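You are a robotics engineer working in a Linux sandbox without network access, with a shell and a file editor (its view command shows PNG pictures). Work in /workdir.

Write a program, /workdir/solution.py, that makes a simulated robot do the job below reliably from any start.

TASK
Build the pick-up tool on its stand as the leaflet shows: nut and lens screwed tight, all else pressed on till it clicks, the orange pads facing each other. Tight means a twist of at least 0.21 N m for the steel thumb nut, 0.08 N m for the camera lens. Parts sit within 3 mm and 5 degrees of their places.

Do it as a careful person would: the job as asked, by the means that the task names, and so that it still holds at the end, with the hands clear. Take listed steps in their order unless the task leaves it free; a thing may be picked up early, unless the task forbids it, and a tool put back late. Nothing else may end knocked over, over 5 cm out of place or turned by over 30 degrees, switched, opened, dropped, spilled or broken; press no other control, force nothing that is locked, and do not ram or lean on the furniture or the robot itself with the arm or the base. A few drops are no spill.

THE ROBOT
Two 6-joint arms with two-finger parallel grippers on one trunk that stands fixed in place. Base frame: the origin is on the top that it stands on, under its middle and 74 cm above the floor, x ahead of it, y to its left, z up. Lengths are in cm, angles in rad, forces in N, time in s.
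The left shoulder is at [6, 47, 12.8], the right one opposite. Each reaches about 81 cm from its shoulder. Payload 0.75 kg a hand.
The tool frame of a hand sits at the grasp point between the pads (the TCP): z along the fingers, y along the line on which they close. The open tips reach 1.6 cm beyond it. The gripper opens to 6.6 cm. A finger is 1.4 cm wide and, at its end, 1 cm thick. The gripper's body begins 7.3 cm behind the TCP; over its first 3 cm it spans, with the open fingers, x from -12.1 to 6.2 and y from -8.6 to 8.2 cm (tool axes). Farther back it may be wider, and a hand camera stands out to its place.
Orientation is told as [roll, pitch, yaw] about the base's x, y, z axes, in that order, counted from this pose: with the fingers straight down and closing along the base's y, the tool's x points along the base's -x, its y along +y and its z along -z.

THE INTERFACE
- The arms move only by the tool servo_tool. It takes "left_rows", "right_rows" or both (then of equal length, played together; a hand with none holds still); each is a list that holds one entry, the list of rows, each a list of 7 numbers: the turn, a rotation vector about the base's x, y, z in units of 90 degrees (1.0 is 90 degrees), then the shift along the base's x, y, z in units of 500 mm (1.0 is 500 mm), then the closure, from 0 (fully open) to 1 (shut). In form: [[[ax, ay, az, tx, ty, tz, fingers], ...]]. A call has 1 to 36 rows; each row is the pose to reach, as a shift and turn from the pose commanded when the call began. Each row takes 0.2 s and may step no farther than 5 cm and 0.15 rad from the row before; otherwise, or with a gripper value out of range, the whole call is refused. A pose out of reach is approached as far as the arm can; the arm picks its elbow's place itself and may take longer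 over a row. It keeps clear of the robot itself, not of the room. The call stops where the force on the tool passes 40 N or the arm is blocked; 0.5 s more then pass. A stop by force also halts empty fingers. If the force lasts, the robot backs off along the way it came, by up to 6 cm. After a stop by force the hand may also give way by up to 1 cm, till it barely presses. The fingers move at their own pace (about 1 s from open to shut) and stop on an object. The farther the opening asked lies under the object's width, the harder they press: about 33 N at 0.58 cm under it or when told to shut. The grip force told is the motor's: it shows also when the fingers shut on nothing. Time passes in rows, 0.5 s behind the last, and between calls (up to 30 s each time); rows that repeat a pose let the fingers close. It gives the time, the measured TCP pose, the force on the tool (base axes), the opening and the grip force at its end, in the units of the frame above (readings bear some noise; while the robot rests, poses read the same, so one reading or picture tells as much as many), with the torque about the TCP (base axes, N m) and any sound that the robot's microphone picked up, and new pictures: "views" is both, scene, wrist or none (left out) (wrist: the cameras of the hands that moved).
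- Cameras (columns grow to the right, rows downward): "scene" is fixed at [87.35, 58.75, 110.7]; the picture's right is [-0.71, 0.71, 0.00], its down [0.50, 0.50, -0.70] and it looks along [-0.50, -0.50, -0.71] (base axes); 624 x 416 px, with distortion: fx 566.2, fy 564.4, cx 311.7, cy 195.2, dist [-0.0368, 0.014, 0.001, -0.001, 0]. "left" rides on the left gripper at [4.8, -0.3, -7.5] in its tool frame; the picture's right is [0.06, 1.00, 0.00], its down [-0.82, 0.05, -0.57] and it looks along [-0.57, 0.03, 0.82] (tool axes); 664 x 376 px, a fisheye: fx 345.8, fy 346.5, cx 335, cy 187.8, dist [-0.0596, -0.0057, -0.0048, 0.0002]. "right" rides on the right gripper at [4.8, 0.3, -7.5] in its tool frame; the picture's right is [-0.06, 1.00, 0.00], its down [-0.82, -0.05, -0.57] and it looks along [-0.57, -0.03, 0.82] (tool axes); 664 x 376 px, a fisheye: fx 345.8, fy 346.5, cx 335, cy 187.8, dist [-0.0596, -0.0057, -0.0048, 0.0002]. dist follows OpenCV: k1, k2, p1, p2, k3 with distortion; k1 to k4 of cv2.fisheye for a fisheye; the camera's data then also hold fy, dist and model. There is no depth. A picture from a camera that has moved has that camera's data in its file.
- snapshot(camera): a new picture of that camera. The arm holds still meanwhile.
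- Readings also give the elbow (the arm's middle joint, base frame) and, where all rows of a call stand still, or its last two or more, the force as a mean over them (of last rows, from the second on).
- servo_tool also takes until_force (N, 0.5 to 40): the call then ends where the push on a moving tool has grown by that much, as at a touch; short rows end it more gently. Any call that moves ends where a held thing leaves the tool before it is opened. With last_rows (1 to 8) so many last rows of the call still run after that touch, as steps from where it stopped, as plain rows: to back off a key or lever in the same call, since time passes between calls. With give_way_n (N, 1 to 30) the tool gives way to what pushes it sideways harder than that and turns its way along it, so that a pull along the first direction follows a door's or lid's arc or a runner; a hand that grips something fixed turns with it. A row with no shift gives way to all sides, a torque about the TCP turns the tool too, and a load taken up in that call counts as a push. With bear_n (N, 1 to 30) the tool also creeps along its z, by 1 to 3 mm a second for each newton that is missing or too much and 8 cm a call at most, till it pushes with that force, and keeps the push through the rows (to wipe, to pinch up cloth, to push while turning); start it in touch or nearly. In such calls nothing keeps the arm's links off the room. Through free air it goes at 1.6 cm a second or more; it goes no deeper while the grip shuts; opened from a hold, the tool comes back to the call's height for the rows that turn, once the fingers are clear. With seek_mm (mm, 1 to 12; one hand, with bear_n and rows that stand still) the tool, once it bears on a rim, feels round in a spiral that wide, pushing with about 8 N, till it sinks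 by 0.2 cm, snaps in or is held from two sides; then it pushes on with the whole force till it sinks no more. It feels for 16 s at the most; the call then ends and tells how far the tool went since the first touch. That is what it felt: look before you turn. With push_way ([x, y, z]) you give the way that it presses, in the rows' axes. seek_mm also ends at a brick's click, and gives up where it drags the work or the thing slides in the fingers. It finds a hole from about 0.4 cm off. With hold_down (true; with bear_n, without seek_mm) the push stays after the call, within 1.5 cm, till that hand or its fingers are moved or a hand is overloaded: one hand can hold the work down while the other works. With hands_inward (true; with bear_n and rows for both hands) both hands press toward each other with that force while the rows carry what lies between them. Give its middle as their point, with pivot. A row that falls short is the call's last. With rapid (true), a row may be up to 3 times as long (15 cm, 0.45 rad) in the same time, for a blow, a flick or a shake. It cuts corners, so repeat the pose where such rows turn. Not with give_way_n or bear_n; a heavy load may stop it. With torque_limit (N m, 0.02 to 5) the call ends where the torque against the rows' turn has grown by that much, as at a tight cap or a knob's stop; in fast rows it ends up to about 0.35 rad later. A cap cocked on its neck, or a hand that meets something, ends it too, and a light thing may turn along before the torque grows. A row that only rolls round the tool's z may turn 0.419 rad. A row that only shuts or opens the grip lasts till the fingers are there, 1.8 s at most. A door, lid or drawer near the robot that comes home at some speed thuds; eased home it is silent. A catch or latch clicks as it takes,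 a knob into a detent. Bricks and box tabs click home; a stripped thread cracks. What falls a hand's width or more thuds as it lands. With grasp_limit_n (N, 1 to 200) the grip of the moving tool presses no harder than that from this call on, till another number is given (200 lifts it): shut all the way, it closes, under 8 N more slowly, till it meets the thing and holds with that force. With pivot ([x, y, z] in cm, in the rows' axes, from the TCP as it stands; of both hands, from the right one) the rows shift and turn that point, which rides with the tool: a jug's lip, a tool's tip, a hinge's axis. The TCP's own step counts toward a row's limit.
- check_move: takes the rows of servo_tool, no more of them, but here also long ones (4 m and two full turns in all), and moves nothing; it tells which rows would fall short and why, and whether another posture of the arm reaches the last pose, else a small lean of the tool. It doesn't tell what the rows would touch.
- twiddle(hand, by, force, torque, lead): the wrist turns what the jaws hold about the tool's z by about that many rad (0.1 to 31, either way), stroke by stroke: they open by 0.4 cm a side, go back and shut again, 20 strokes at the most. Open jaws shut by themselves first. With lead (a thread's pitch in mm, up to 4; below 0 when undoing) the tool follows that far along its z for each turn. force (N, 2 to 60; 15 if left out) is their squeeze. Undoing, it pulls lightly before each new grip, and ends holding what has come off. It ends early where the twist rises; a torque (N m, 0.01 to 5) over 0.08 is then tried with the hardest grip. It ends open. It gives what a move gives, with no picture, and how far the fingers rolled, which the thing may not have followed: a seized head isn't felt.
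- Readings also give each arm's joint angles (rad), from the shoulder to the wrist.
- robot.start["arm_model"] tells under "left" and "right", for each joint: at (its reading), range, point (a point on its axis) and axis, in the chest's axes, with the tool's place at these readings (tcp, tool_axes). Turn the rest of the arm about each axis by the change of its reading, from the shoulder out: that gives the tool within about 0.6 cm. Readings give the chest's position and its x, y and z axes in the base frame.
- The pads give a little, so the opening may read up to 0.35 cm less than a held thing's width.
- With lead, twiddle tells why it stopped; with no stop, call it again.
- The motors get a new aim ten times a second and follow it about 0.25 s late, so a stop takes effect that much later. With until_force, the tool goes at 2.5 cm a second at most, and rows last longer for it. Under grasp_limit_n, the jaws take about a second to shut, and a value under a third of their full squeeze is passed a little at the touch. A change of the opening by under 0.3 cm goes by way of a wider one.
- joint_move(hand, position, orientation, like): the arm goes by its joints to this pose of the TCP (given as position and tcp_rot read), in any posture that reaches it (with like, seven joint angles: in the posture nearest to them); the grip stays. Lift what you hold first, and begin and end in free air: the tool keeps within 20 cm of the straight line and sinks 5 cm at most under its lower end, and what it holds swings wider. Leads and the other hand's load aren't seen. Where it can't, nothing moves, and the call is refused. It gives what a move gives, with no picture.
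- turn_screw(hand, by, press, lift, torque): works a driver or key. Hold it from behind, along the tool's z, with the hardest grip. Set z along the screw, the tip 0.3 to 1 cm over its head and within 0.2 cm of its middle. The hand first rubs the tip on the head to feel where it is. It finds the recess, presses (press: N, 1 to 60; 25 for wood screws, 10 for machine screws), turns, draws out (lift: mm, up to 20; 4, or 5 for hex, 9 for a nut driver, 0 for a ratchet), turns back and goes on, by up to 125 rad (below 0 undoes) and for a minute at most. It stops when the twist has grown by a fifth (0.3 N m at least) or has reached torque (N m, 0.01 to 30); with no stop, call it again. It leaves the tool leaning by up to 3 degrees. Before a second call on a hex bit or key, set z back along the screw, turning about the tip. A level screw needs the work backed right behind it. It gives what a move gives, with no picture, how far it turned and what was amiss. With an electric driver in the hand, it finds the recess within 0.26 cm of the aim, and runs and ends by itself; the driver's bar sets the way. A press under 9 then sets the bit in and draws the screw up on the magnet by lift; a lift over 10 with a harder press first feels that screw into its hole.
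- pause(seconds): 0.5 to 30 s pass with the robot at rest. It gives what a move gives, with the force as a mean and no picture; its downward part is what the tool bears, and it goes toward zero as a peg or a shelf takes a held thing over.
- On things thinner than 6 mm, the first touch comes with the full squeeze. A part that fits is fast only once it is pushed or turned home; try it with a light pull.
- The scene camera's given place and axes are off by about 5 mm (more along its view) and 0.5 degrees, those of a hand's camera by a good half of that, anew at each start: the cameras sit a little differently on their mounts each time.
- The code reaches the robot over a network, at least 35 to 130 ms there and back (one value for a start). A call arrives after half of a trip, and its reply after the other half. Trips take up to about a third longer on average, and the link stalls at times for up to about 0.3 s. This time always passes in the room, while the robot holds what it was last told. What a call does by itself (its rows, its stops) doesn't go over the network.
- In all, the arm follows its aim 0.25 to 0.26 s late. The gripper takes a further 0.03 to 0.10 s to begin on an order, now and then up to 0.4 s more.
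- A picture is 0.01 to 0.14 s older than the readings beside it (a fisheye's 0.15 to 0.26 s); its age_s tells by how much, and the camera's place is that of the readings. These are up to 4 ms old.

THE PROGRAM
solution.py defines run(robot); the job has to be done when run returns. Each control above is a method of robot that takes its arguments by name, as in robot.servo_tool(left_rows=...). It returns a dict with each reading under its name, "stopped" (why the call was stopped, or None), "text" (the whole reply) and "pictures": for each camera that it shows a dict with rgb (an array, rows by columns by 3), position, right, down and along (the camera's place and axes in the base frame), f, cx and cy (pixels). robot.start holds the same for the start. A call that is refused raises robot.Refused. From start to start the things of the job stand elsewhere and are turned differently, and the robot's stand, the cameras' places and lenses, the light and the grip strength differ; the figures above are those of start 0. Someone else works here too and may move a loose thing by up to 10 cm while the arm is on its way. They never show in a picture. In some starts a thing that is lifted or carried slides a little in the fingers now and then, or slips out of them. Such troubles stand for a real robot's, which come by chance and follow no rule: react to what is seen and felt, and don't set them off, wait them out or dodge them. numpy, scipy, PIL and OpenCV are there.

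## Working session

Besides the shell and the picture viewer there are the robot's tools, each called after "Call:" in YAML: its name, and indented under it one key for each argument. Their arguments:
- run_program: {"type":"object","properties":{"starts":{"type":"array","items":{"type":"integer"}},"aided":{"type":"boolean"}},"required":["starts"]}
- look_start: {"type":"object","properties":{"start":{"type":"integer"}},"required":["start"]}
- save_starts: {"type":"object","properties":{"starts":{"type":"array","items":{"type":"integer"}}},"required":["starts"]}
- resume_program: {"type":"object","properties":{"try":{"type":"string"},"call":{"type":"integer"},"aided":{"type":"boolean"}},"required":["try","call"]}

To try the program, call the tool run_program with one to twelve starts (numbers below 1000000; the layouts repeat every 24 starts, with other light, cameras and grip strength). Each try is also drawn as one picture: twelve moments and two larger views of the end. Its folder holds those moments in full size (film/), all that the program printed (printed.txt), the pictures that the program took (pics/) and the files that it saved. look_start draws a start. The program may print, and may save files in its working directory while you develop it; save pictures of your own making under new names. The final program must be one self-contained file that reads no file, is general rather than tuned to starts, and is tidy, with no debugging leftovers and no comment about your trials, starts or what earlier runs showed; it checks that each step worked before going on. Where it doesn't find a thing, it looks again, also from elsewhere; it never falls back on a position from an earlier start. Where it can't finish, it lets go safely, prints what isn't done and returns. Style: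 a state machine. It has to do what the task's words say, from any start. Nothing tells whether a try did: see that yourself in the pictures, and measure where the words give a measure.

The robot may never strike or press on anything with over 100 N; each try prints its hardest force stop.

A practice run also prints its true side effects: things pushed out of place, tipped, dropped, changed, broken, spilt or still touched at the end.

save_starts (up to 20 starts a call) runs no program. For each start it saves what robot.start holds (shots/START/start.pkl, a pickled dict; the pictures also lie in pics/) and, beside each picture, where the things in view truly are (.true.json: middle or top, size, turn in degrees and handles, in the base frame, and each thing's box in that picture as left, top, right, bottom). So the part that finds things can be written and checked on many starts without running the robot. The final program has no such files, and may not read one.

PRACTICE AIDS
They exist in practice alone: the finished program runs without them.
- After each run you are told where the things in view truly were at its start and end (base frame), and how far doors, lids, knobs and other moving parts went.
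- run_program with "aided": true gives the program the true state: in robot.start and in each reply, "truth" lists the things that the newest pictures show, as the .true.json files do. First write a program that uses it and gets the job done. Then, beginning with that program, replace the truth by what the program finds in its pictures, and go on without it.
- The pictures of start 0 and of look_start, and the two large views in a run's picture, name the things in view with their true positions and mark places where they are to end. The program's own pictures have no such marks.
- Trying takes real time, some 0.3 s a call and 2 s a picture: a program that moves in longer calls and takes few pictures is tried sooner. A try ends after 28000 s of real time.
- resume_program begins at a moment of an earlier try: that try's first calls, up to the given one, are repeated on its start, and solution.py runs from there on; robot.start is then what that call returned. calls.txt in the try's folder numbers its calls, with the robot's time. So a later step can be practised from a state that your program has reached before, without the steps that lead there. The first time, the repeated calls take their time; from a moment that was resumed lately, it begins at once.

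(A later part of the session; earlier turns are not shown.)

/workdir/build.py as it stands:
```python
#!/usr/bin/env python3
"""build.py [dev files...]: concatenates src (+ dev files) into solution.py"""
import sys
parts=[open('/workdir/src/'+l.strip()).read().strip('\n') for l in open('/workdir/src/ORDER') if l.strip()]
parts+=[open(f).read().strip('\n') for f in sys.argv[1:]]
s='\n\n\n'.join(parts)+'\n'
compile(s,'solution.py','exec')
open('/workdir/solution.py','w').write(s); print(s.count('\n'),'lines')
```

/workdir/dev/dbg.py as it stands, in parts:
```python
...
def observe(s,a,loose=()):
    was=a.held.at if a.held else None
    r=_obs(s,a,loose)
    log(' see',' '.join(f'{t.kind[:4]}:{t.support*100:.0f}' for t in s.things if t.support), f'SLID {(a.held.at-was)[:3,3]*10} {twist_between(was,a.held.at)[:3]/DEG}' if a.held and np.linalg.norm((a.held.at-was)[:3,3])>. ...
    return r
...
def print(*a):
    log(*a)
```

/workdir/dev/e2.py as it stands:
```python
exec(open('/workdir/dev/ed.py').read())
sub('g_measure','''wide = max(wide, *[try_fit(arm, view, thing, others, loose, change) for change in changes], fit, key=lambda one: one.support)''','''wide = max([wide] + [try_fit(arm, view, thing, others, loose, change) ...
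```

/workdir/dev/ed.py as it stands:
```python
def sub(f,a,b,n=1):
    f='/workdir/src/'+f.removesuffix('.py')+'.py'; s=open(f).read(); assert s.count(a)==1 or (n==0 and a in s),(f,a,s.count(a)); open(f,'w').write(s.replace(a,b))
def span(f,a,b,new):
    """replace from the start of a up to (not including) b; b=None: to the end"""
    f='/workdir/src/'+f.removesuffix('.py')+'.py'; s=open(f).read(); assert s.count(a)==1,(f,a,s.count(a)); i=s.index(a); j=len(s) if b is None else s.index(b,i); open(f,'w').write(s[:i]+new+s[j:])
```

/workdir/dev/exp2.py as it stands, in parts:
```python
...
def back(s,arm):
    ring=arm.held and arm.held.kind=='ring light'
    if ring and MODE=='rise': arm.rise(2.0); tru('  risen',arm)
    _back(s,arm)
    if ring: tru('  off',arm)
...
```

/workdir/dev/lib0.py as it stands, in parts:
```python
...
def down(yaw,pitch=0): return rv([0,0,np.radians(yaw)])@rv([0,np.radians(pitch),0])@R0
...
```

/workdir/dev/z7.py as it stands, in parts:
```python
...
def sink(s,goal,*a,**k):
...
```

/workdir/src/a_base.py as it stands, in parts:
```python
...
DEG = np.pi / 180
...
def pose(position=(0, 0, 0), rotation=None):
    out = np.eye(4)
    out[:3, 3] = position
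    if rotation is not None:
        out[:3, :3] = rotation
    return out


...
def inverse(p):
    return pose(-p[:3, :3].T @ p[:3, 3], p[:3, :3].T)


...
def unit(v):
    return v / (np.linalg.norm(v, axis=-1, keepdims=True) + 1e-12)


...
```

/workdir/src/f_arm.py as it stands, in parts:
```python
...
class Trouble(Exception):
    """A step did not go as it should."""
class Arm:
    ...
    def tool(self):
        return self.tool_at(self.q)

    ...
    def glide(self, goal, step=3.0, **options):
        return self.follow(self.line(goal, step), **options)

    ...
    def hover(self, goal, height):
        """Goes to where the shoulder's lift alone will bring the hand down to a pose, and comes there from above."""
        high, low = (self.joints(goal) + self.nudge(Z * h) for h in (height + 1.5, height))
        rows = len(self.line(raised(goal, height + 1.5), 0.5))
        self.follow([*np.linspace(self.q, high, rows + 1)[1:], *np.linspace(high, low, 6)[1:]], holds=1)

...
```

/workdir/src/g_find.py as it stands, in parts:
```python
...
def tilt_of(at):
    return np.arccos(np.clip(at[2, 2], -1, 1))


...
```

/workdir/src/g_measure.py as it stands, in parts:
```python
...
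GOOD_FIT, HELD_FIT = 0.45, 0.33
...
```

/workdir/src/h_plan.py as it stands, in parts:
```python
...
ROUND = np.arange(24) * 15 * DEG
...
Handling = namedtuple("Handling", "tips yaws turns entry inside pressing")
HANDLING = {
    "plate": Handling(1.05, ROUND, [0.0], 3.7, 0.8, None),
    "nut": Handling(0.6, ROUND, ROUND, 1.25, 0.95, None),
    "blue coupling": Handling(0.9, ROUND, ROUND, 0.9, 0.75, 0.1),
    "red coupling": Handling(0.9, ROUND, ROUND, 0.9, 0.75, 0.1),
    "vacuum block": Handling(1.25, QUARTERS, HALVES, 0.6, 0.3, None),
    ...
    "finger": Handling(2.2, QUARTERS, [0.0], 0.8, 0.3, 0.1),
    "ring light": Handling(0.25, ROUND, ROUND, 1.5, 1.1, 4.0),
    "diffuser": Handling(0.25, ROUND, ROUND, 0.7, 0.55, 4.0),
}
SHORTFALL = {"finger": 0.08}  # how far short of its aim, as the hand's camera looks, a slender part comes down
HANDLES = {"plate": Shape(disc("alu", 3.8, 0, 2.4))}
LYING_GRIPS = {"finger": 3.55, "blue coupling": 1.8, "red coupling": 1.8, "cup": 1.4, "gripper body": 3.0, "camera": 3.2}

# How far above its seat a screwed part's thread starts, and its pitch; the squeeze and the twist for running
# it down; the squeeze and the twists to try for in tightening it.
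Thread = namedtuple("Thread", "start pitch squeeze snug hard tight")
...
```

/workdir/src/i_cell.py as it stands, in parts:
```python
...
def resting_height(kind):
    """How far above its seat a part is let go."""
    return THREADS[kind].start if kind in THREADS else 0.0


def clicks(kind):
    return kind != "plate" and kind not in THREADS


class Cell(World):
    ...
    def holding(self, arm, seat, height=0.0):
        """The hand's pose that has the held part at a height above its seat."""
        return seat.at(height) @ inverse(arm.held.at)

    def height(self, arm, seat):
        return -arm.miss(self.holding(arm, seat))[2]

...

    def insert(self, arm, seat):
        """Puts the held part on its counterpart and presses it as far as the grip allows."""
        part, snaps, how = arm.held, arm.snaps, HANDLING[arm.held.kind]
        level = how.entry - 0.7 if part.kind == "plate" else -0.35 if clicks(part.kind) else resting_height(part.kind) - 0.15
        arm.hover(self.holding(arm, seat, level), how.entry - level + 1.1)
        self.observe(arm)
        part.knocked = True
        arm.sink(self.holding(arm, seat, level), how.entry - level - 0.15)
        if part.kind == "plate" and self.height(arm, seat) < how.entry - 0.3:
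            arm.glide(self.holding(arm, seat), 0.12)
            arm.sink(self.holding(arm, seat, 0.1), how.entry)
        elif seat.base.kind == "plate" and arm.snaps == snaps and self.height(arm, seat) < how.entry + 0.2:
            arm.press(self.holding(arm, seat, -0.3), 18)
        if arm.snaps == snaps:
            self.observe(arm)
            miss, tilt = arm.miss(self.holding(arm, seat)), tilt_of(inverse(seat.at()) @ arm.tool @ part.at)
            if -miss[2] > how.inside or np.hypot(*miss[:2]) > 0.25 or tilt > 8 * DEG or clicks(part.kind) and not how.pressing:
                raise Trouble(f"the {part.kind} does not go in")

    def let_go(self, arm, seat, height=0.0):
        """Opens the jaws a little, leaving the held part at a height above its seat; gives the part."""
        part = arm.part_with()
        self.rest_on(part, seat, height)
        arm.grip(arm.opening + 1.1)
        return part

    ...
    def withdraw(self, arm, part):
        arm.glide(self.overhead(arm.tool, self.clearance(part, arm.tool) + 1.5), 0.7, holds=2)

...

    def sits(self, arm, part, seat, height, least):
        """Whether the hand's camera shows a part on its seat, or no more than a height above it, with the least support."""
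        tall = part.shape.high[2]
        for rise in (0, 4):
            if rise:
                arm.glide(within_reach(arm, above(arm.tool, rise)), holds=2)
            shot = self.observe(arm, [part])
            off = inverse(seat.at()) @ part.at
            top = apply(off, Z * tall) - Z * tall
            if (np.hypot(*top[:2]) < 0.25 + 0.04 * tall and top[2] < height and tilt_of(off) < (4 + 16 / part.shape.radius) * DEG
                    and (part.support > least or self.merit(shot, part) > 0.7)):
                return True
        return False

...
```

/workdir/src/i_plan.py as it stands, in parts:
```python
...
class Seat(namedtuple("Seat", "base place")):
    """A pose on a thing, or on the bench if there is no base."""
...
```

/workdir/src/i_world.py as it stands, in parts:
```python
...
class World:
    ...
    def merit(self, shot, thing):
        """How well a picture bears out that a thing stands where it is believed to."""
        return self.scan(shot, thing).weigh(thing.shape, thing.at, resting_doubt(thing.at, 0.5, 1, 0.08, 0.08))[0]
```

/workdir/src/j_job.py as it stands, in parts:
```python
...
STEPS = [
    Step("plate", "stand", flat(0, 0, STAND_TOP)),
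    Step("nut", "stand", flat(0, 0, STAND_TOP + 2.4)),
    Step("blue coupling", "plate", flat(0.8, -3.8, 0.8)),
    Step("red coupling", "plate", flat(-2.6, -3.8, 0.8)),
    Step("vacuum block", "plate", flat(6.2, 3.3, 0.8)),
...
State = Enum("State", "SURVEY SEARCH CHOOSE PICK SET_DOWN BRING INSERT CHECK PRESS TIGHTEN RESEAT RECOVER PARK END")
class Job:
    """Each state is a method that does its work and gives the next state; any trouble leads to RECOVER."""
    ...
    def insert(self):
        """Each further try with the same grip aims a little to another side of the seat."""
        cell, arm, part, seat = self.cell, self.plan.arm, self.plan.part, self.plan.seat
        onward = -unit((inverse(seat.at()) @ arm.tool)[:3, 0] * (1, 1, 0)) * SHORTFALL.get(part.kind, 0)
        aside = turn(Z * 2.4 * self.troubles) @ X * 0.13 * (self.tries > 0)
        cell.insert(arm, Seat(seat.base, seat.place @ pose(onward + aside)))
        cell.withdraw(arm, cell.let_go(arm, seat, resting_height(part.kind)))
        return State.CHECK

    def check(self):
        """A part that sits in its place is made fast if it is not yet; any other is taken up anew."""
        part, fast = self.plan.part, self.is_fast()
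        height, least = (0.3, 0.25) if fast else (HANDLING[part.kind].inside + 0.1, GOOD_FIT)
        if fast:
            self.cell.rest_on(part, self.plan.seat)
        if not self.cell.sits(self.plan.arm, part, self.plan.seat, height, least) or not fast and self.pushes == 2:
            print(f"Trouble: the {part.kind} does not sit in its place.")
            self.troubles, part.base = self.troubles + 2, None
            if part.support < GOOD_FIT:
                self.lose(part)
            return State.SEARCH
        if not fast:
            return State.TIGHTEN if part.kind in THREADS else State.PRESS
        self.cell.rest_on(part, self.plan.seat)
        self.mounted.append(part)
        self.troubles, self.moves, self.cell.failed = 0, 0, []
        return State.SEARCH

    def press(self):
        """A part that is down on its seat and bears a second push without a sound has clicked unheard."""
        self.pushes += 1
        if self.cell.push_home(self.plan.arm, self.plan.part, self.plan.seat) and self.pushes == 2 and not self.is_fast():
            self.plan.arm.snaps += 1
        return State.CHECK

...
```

```bash
cd /workdir && python3 - <<'EOF'
exec(open('/workdir/dev/ed.py').read())
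span('i_cell','    def insert(self, arm, seat):','    def let_go(','''    def insert(self, arm, seat, aside):
        """Puts the held part on its counterpart, aiming so far aside, and presses it as far as the grip allows."""
        part, snaps, how = arm.held, arm.snaps, HANDLING[arm.held.kind]
        aim = Seat(seat.base, seat.place @ pose(aside))
        level = how.entry - 0.7 if part.kind == "plate" else -0.35 if clicks(part.kind) else resting_height(part.kind) - 0.15
        arm.hover(self.holding(arm, aim, level), how.entry - level + 1.1)
        self.observe(arm)
        part.knocked = True
        arm.sink(self.holding(arm, aim, level), how.entry - level - 0.15)
        if part.kind == "plate" and self.height(arm, seat) < how.entry - 0.3:
            arm.glide(self.holding(arm, aim), 0.12)
            arm.sink(self.holding(arm, aim, 0.1), how.entry)
        elif seat.base.kind == "plate" and arm.snaps == snaps and self.height(arm, seat) < how.entry + 0.2:
            arm.press(self.holding(arm, aim, -0.3), 18)
        if arm.snaps == snaps:
            self.observe(arm)
            miss, slack = arm.miss(self.holding(arm, seat)), WEDGING.get(part.kind, 1)
            if -miss[2] > how.inside or np.hypot(*miss[:2]) > 0.25 * slack or clicks(part.kind) and not how.pressing:
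                raise Trouble(f"the {part.kind} does not go in")

''')
sub('i_cell','''    def sits(self, arm, part, seat, height, least):
''','''    def sits(self, arm, part, seat, height, least, slack):
''')
sub('i_cell','''            if (np.hypot(*top[:2]) < 0.25 + 0.04 * tall and top[2] < height and tilt_of(off) < (4 + 16 / part.shape.radius) * DEG
                    and (part.support > least or self.merit(shot, part) > 0.7)):
                return True
''','''            askew = max(np.hypot(*top[:2]) / (0.25 + 0.04 * tall), tilt_of(off) / DEG / (4 + 16 / part.shape.radius))
            if askew < slack and top[2] < height and (part.support > least or self.merit(shot, part) > 0.7):
                return True
''')
sub('h_plan','''SHORTFALL = {"finger": 0.08}  # how far short of its aim, as the hand's camera looks, a slender part comes down
''','')
sub('h_plan','''
# How far above its seat a screwed part's''','''
# How far short of its aim, as the hand's camera looks, a part tends to come down.
SHORTFALL = {"finger": 0.08, "ring light": 0.05}

# A part that wedges when it goes on askew would tear its counterpart out if it were pulled back. It may sit so
# many times more askew than others, and is then pressed straight.
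WEDGING = {"ring light": 1.7}

# How far above its seat a screwed part's''')
sub('h_plan','"ring light": Handling(0.25, ROUND, ROUND, 1.5, 1.1, 4.0),','"ring light": Handling(0.25, ROUND, ROUND, 1.5, 1.2, 4.0),')
sub('j_job','''        cell.insert(arm, Seat(seat.base, seat.place @ pose(onward + aside)))
        cell.withdraw(arm, cell.let_go(arm, seat, resting_height(part.kind)))
''','''        cell.insert(arm, seat, onward + aside)
        if part.kind in WEDGING:
            seat = Seat(seat.base, inverse(seat.base.at) @ arm.tool @ part.at)
        cell.withdraw(arm, cell.let_go(arm, seat, resting_height(part.kind)))
''')
sub('j_job','''        height, least = (0.3, 0.25) if fast else (HANDLING[part.kind].inside + 0.1, GOOD_FIT)
''','''        limits = (0.3, 0.25, 1) if fast else (HANDLING[part.kind].inside + 0.1, GOOD_FIT, WEDGING.get(part.kind, 1))
''')
sub('j_job','''self.cell.sits(self.plan.arm, part, self.plan.seat, height, least)''','''self.cell.sits(self.plan.arm, part, self.plan.seat, *limits)''')
EOF
cat > dev/exp3.py <<'EOF'
import fcntl
np.set_printoptions(precision=1,suppress=True,linewidth=170)
STEPS[:]=[s for s in STEPS if s.kind in('plate','nut','camera','lens','ring light')]
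with open('/workdir/dev/count.txt','r+') as _f:
    fcntl.flock(_f,fcntl.LOCK_EX); _n=int(_f.read()); _f.seek(0); _f.write(str(_n+1)); _f.flush()
PLANS=[(-.15,0),(-.2,0),(.22,0),(-.15,0),(0,.18),(-.28,0),(-.15,0),(.3,0),(-.13,-.13),(-.2,0),(0,-.22),(-.17,0)]
OFFS=[PLANS[_n%len(PLANS)]]
def rel(seat,at):
    d=inverse(seat.at())@at; return np.r_[d[:3,3]*10,np.degrees([np.arctan2(d[0,2],d[2,2]),np.arctan2(d[1,2],d[2,2])])]
def tru(arm):
    return f'sn{arm.snaps} pop{arm.pops} '+' | '.join(f"{t['name'][:3]} {t['centre']} t{t['tilt']}" for t in arm.reply.get('truth') or [] if t['name'] in('ring light','black camera'))
_ins=Cell.insert
def ins(s,arm,seat,aside):
    part=arm.held
    if part.kind!='ring light': return _ins(s,arm,seat,aside)
    if OFFS:
        f,l=OFFS.pop(0); r=inverse(seat.at())@arm.tool; print('offset',f,l)
        aside=-unit(r[:3,0]*(1,1,0))*f+unit(r[:3,1]*(1,1,0))*l
    try: _ins(s,arm,seat,aside)
    finally:
        if arm.held: print(' inserted',rel(seat,arm.tool@part.at),f'{part.support:.2f}',tru(arm))
Cell.insert=ins
_sits=Cell.sits
def sits(s,arm,part,seat,*a):
    r=_sits(s,arm,part,seat,*a)
    if part.kind=='ring light': print(' sits',r,rel(seat,part.at),f'{part.support:.2f}',tru(arm))
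    return r
Cell.sits=sits
_push=Cell.push_home; PUSHES=[0]
def push(s,arm,part,seat):
    if part.kind=='ring light':
        PUSHES[0]+=1
        if PUSHES[0]>1:
            shift=-7*(part.at[:2,2]@arm.tool[:2,0])*arm.tool[:3,0]*(1,1,0); print(' shifted',shift)
            at=part.at; part.at=pose(shift)@at; r=_push(s,arm,part,seat); part.at=at; return r
    return _push(s,arm,part,seat)
Cell.push_home=push
_search=Job.search
def search(s):
    if PUSHES[0] or (not OFFS and s.troubles): return State.END
    return _search(s)
Job.search=search
EOF
echo 0 > dev/count.txt; diff -r src src_bak18 | head -150; python3 build.py dev/exp3.py
```

```text
diff -r src/h_plan.py src_bak18/h_plan.py
24,25c24,25
<     "finger": Handling(2.2, QUARTERS, [0.0], 0.8, 0.3, 0.1),
<     "ring light": Handling(0.25, ROUND, ROUND, 1.5, 1.2, 4.0),
---
>     "finger": Handling(2.2, QUARTERS, [0.0], 0.8, 0.6, 0.1),
>     "ring light": Handling(0.25, ROUND, ROUND, 1.5, 1.1, 4.0),
30,36d29
< 
< # How far short of its aim, as the hand's camera looks, a part tends to come down.
< SHORTFALL = {"finger": 0.08, "ring light": 0.05}
< 
< # A part that wedges when it goes on askew would tear its counterpart out if it were pulled back. It may sit so
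< # many times more askew than others, and is then pressed straight.
< WEDGING = {"ring light": 1.7}
diff -r src/i_cell.py src_bak18/i_cell.py
109,112c109
<         """Looks at a spot from above and aslant, and notes the missing things that both pictures bear out.
< 
<         A faint likeness of a fallen part does not count at the edge of something unknown.
<         """
---
>         """Looks at a spot from above and aslant, and notes the missing things that both pictures bear out."""
120,121c117
<                 doubtful = merit < SURE and tilt_of(at) > 1 and self.surroundings.room(apply(at, SHAPES[kind].hull)) < 1.5
<                 if self.vacant(kind, at) and not doubtful:
---
>                 if self.vacant(kind, at):
244,245c240,241
<     def insert(self, arm, seat, aside):
<         """Puts the held part on its counterpart, aiming so far aside, and presses it as far as the grip allows."""
---
>     def insert(self, arm, seat):
>         """Puts the held part on its counterpart and presses it as far as the grip allows."""
247d242
<         aim = Seat(seat.base, seat.place @ pose(aside))
249c244
<         arm.hover(self.holding(arm, aim, level), how.entry - level + 1.1)
---
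>         arm.hover(self.holding(arm, seat, level), how.entry - level + 1.1)
252c247
<         arm.sink(self.holding(arm, aim, level), how.entry - level - 0.15)
---
>         arm.sink(self.holding(arm, seat, level), how.entry - level - 0.15)
254,255c249,250
<             arm.glide(self.holding(arm, aim), 0.12)
<             arm.sink(self.holding(arm, aim, 0.1), how.entry)
---
>             arm.glide(self.holding(arm, seat), 0.12)
>             arm.sink(self.holding(arm, seat, 0.1), how.entry)
257c252
<             arm.press(self.holding(arm, aim, -0.3), 18)
---
>             arm.press(self.holding(arm, seat, -0.3), 18)
260,261c255,256
<             miss, slack = arm.miss(self.holding(arm, seat)), WEDGING.get(part.kind, 1)
<             if -miss[2] > how.inside or np.hypot(*miss[:2]) > 0.25 * slack or clicks(part.kind) and not how.pressing:
---
>             miss = arm.miss(self.holding(arm, seat))
>             if -miss[2] > how.inside or np.hypot(*miss[:2]) > 0.25 or clicks(part.kind) and not how.pressing:
296c291
<     def sits(self, arm, part, seat, height, least, slack):
---
>     def sits(self, arm, part, seat, height, least):
305,306c300,301
<             askew = max(np.hypot(*top[:2]) / (0.25 + 0.04 * tall), tilt_of(off) / DEG / (4 + 16 / part.shape.radius))
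<             if askew < slack and top[2] < height and (part.support > least or self.merit(shot, part) > 0.7):
---
>             if (np.hypot(*top[:2]) < 0.25 + 0.04 * tall and top[2] < height and tilt_of(off) < (4 + 16 / part.shape.radius) * DEG
>                     and (part.support > least or self.merit(shot, part) > 0.7)):
diff -r src/j_job.py src_bak18/j_job.py
64,67c64,65
<         """Whether the part in the hand was seen with less than the least support, or has shifted too far in the jaws."""
<         part = self.plan.part
<         shift = self.plan.grip @ part.at
<         return part.support < least or tilt_of(shift) > 16 * DEG or part.kind == "finger" and shift[2, 3] > 1.3
---
>         """Whether the part in the hand was seen with less than the least support, or has tipped in the jaws."""
>         return self.plan.part.support < least or tilt_of(self.plan.grip @ self.plan.part.at) > 16 * DEG
186d183
<         onward = -unit((inverse(seat.at()) @ arm.tool)[:3, 0] * (1, 1, 0)) * SHORTFALL.get(part.kind, 0)
188,190c185
<         cell.insert(arm, seat, onward + aside)
<         if part.kind in WEDGING:
<             seat = Seat(seat.base, inverse(seat.base.at) @ arm.tool @ part.at)
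---
>         cell.insert(arm, Seat(seat.base, seat.place @ pose(aside)))
197c192
<         limits = (0.3, 0.25, 1) if fast else (HANDLING[part.kind].inside + 0.1, GOOD_FIT, WEDGING.get(part.kind, 1))
---
>         height, least = (0.3, 0.25) if fast else (HANDLING[part.kind].inside + 0.1, GOOD_FIT)
200c195
<         if not self.cell.sits(self.plan.arm, part, self.plan.seat, *limits) or not fast and self.pushes == 2:
---
>         if not self.cell.sits(self.plan.arm, part, self.plan.seat, height, least) or not fast and self.pushes == 2:
2564 lines
```

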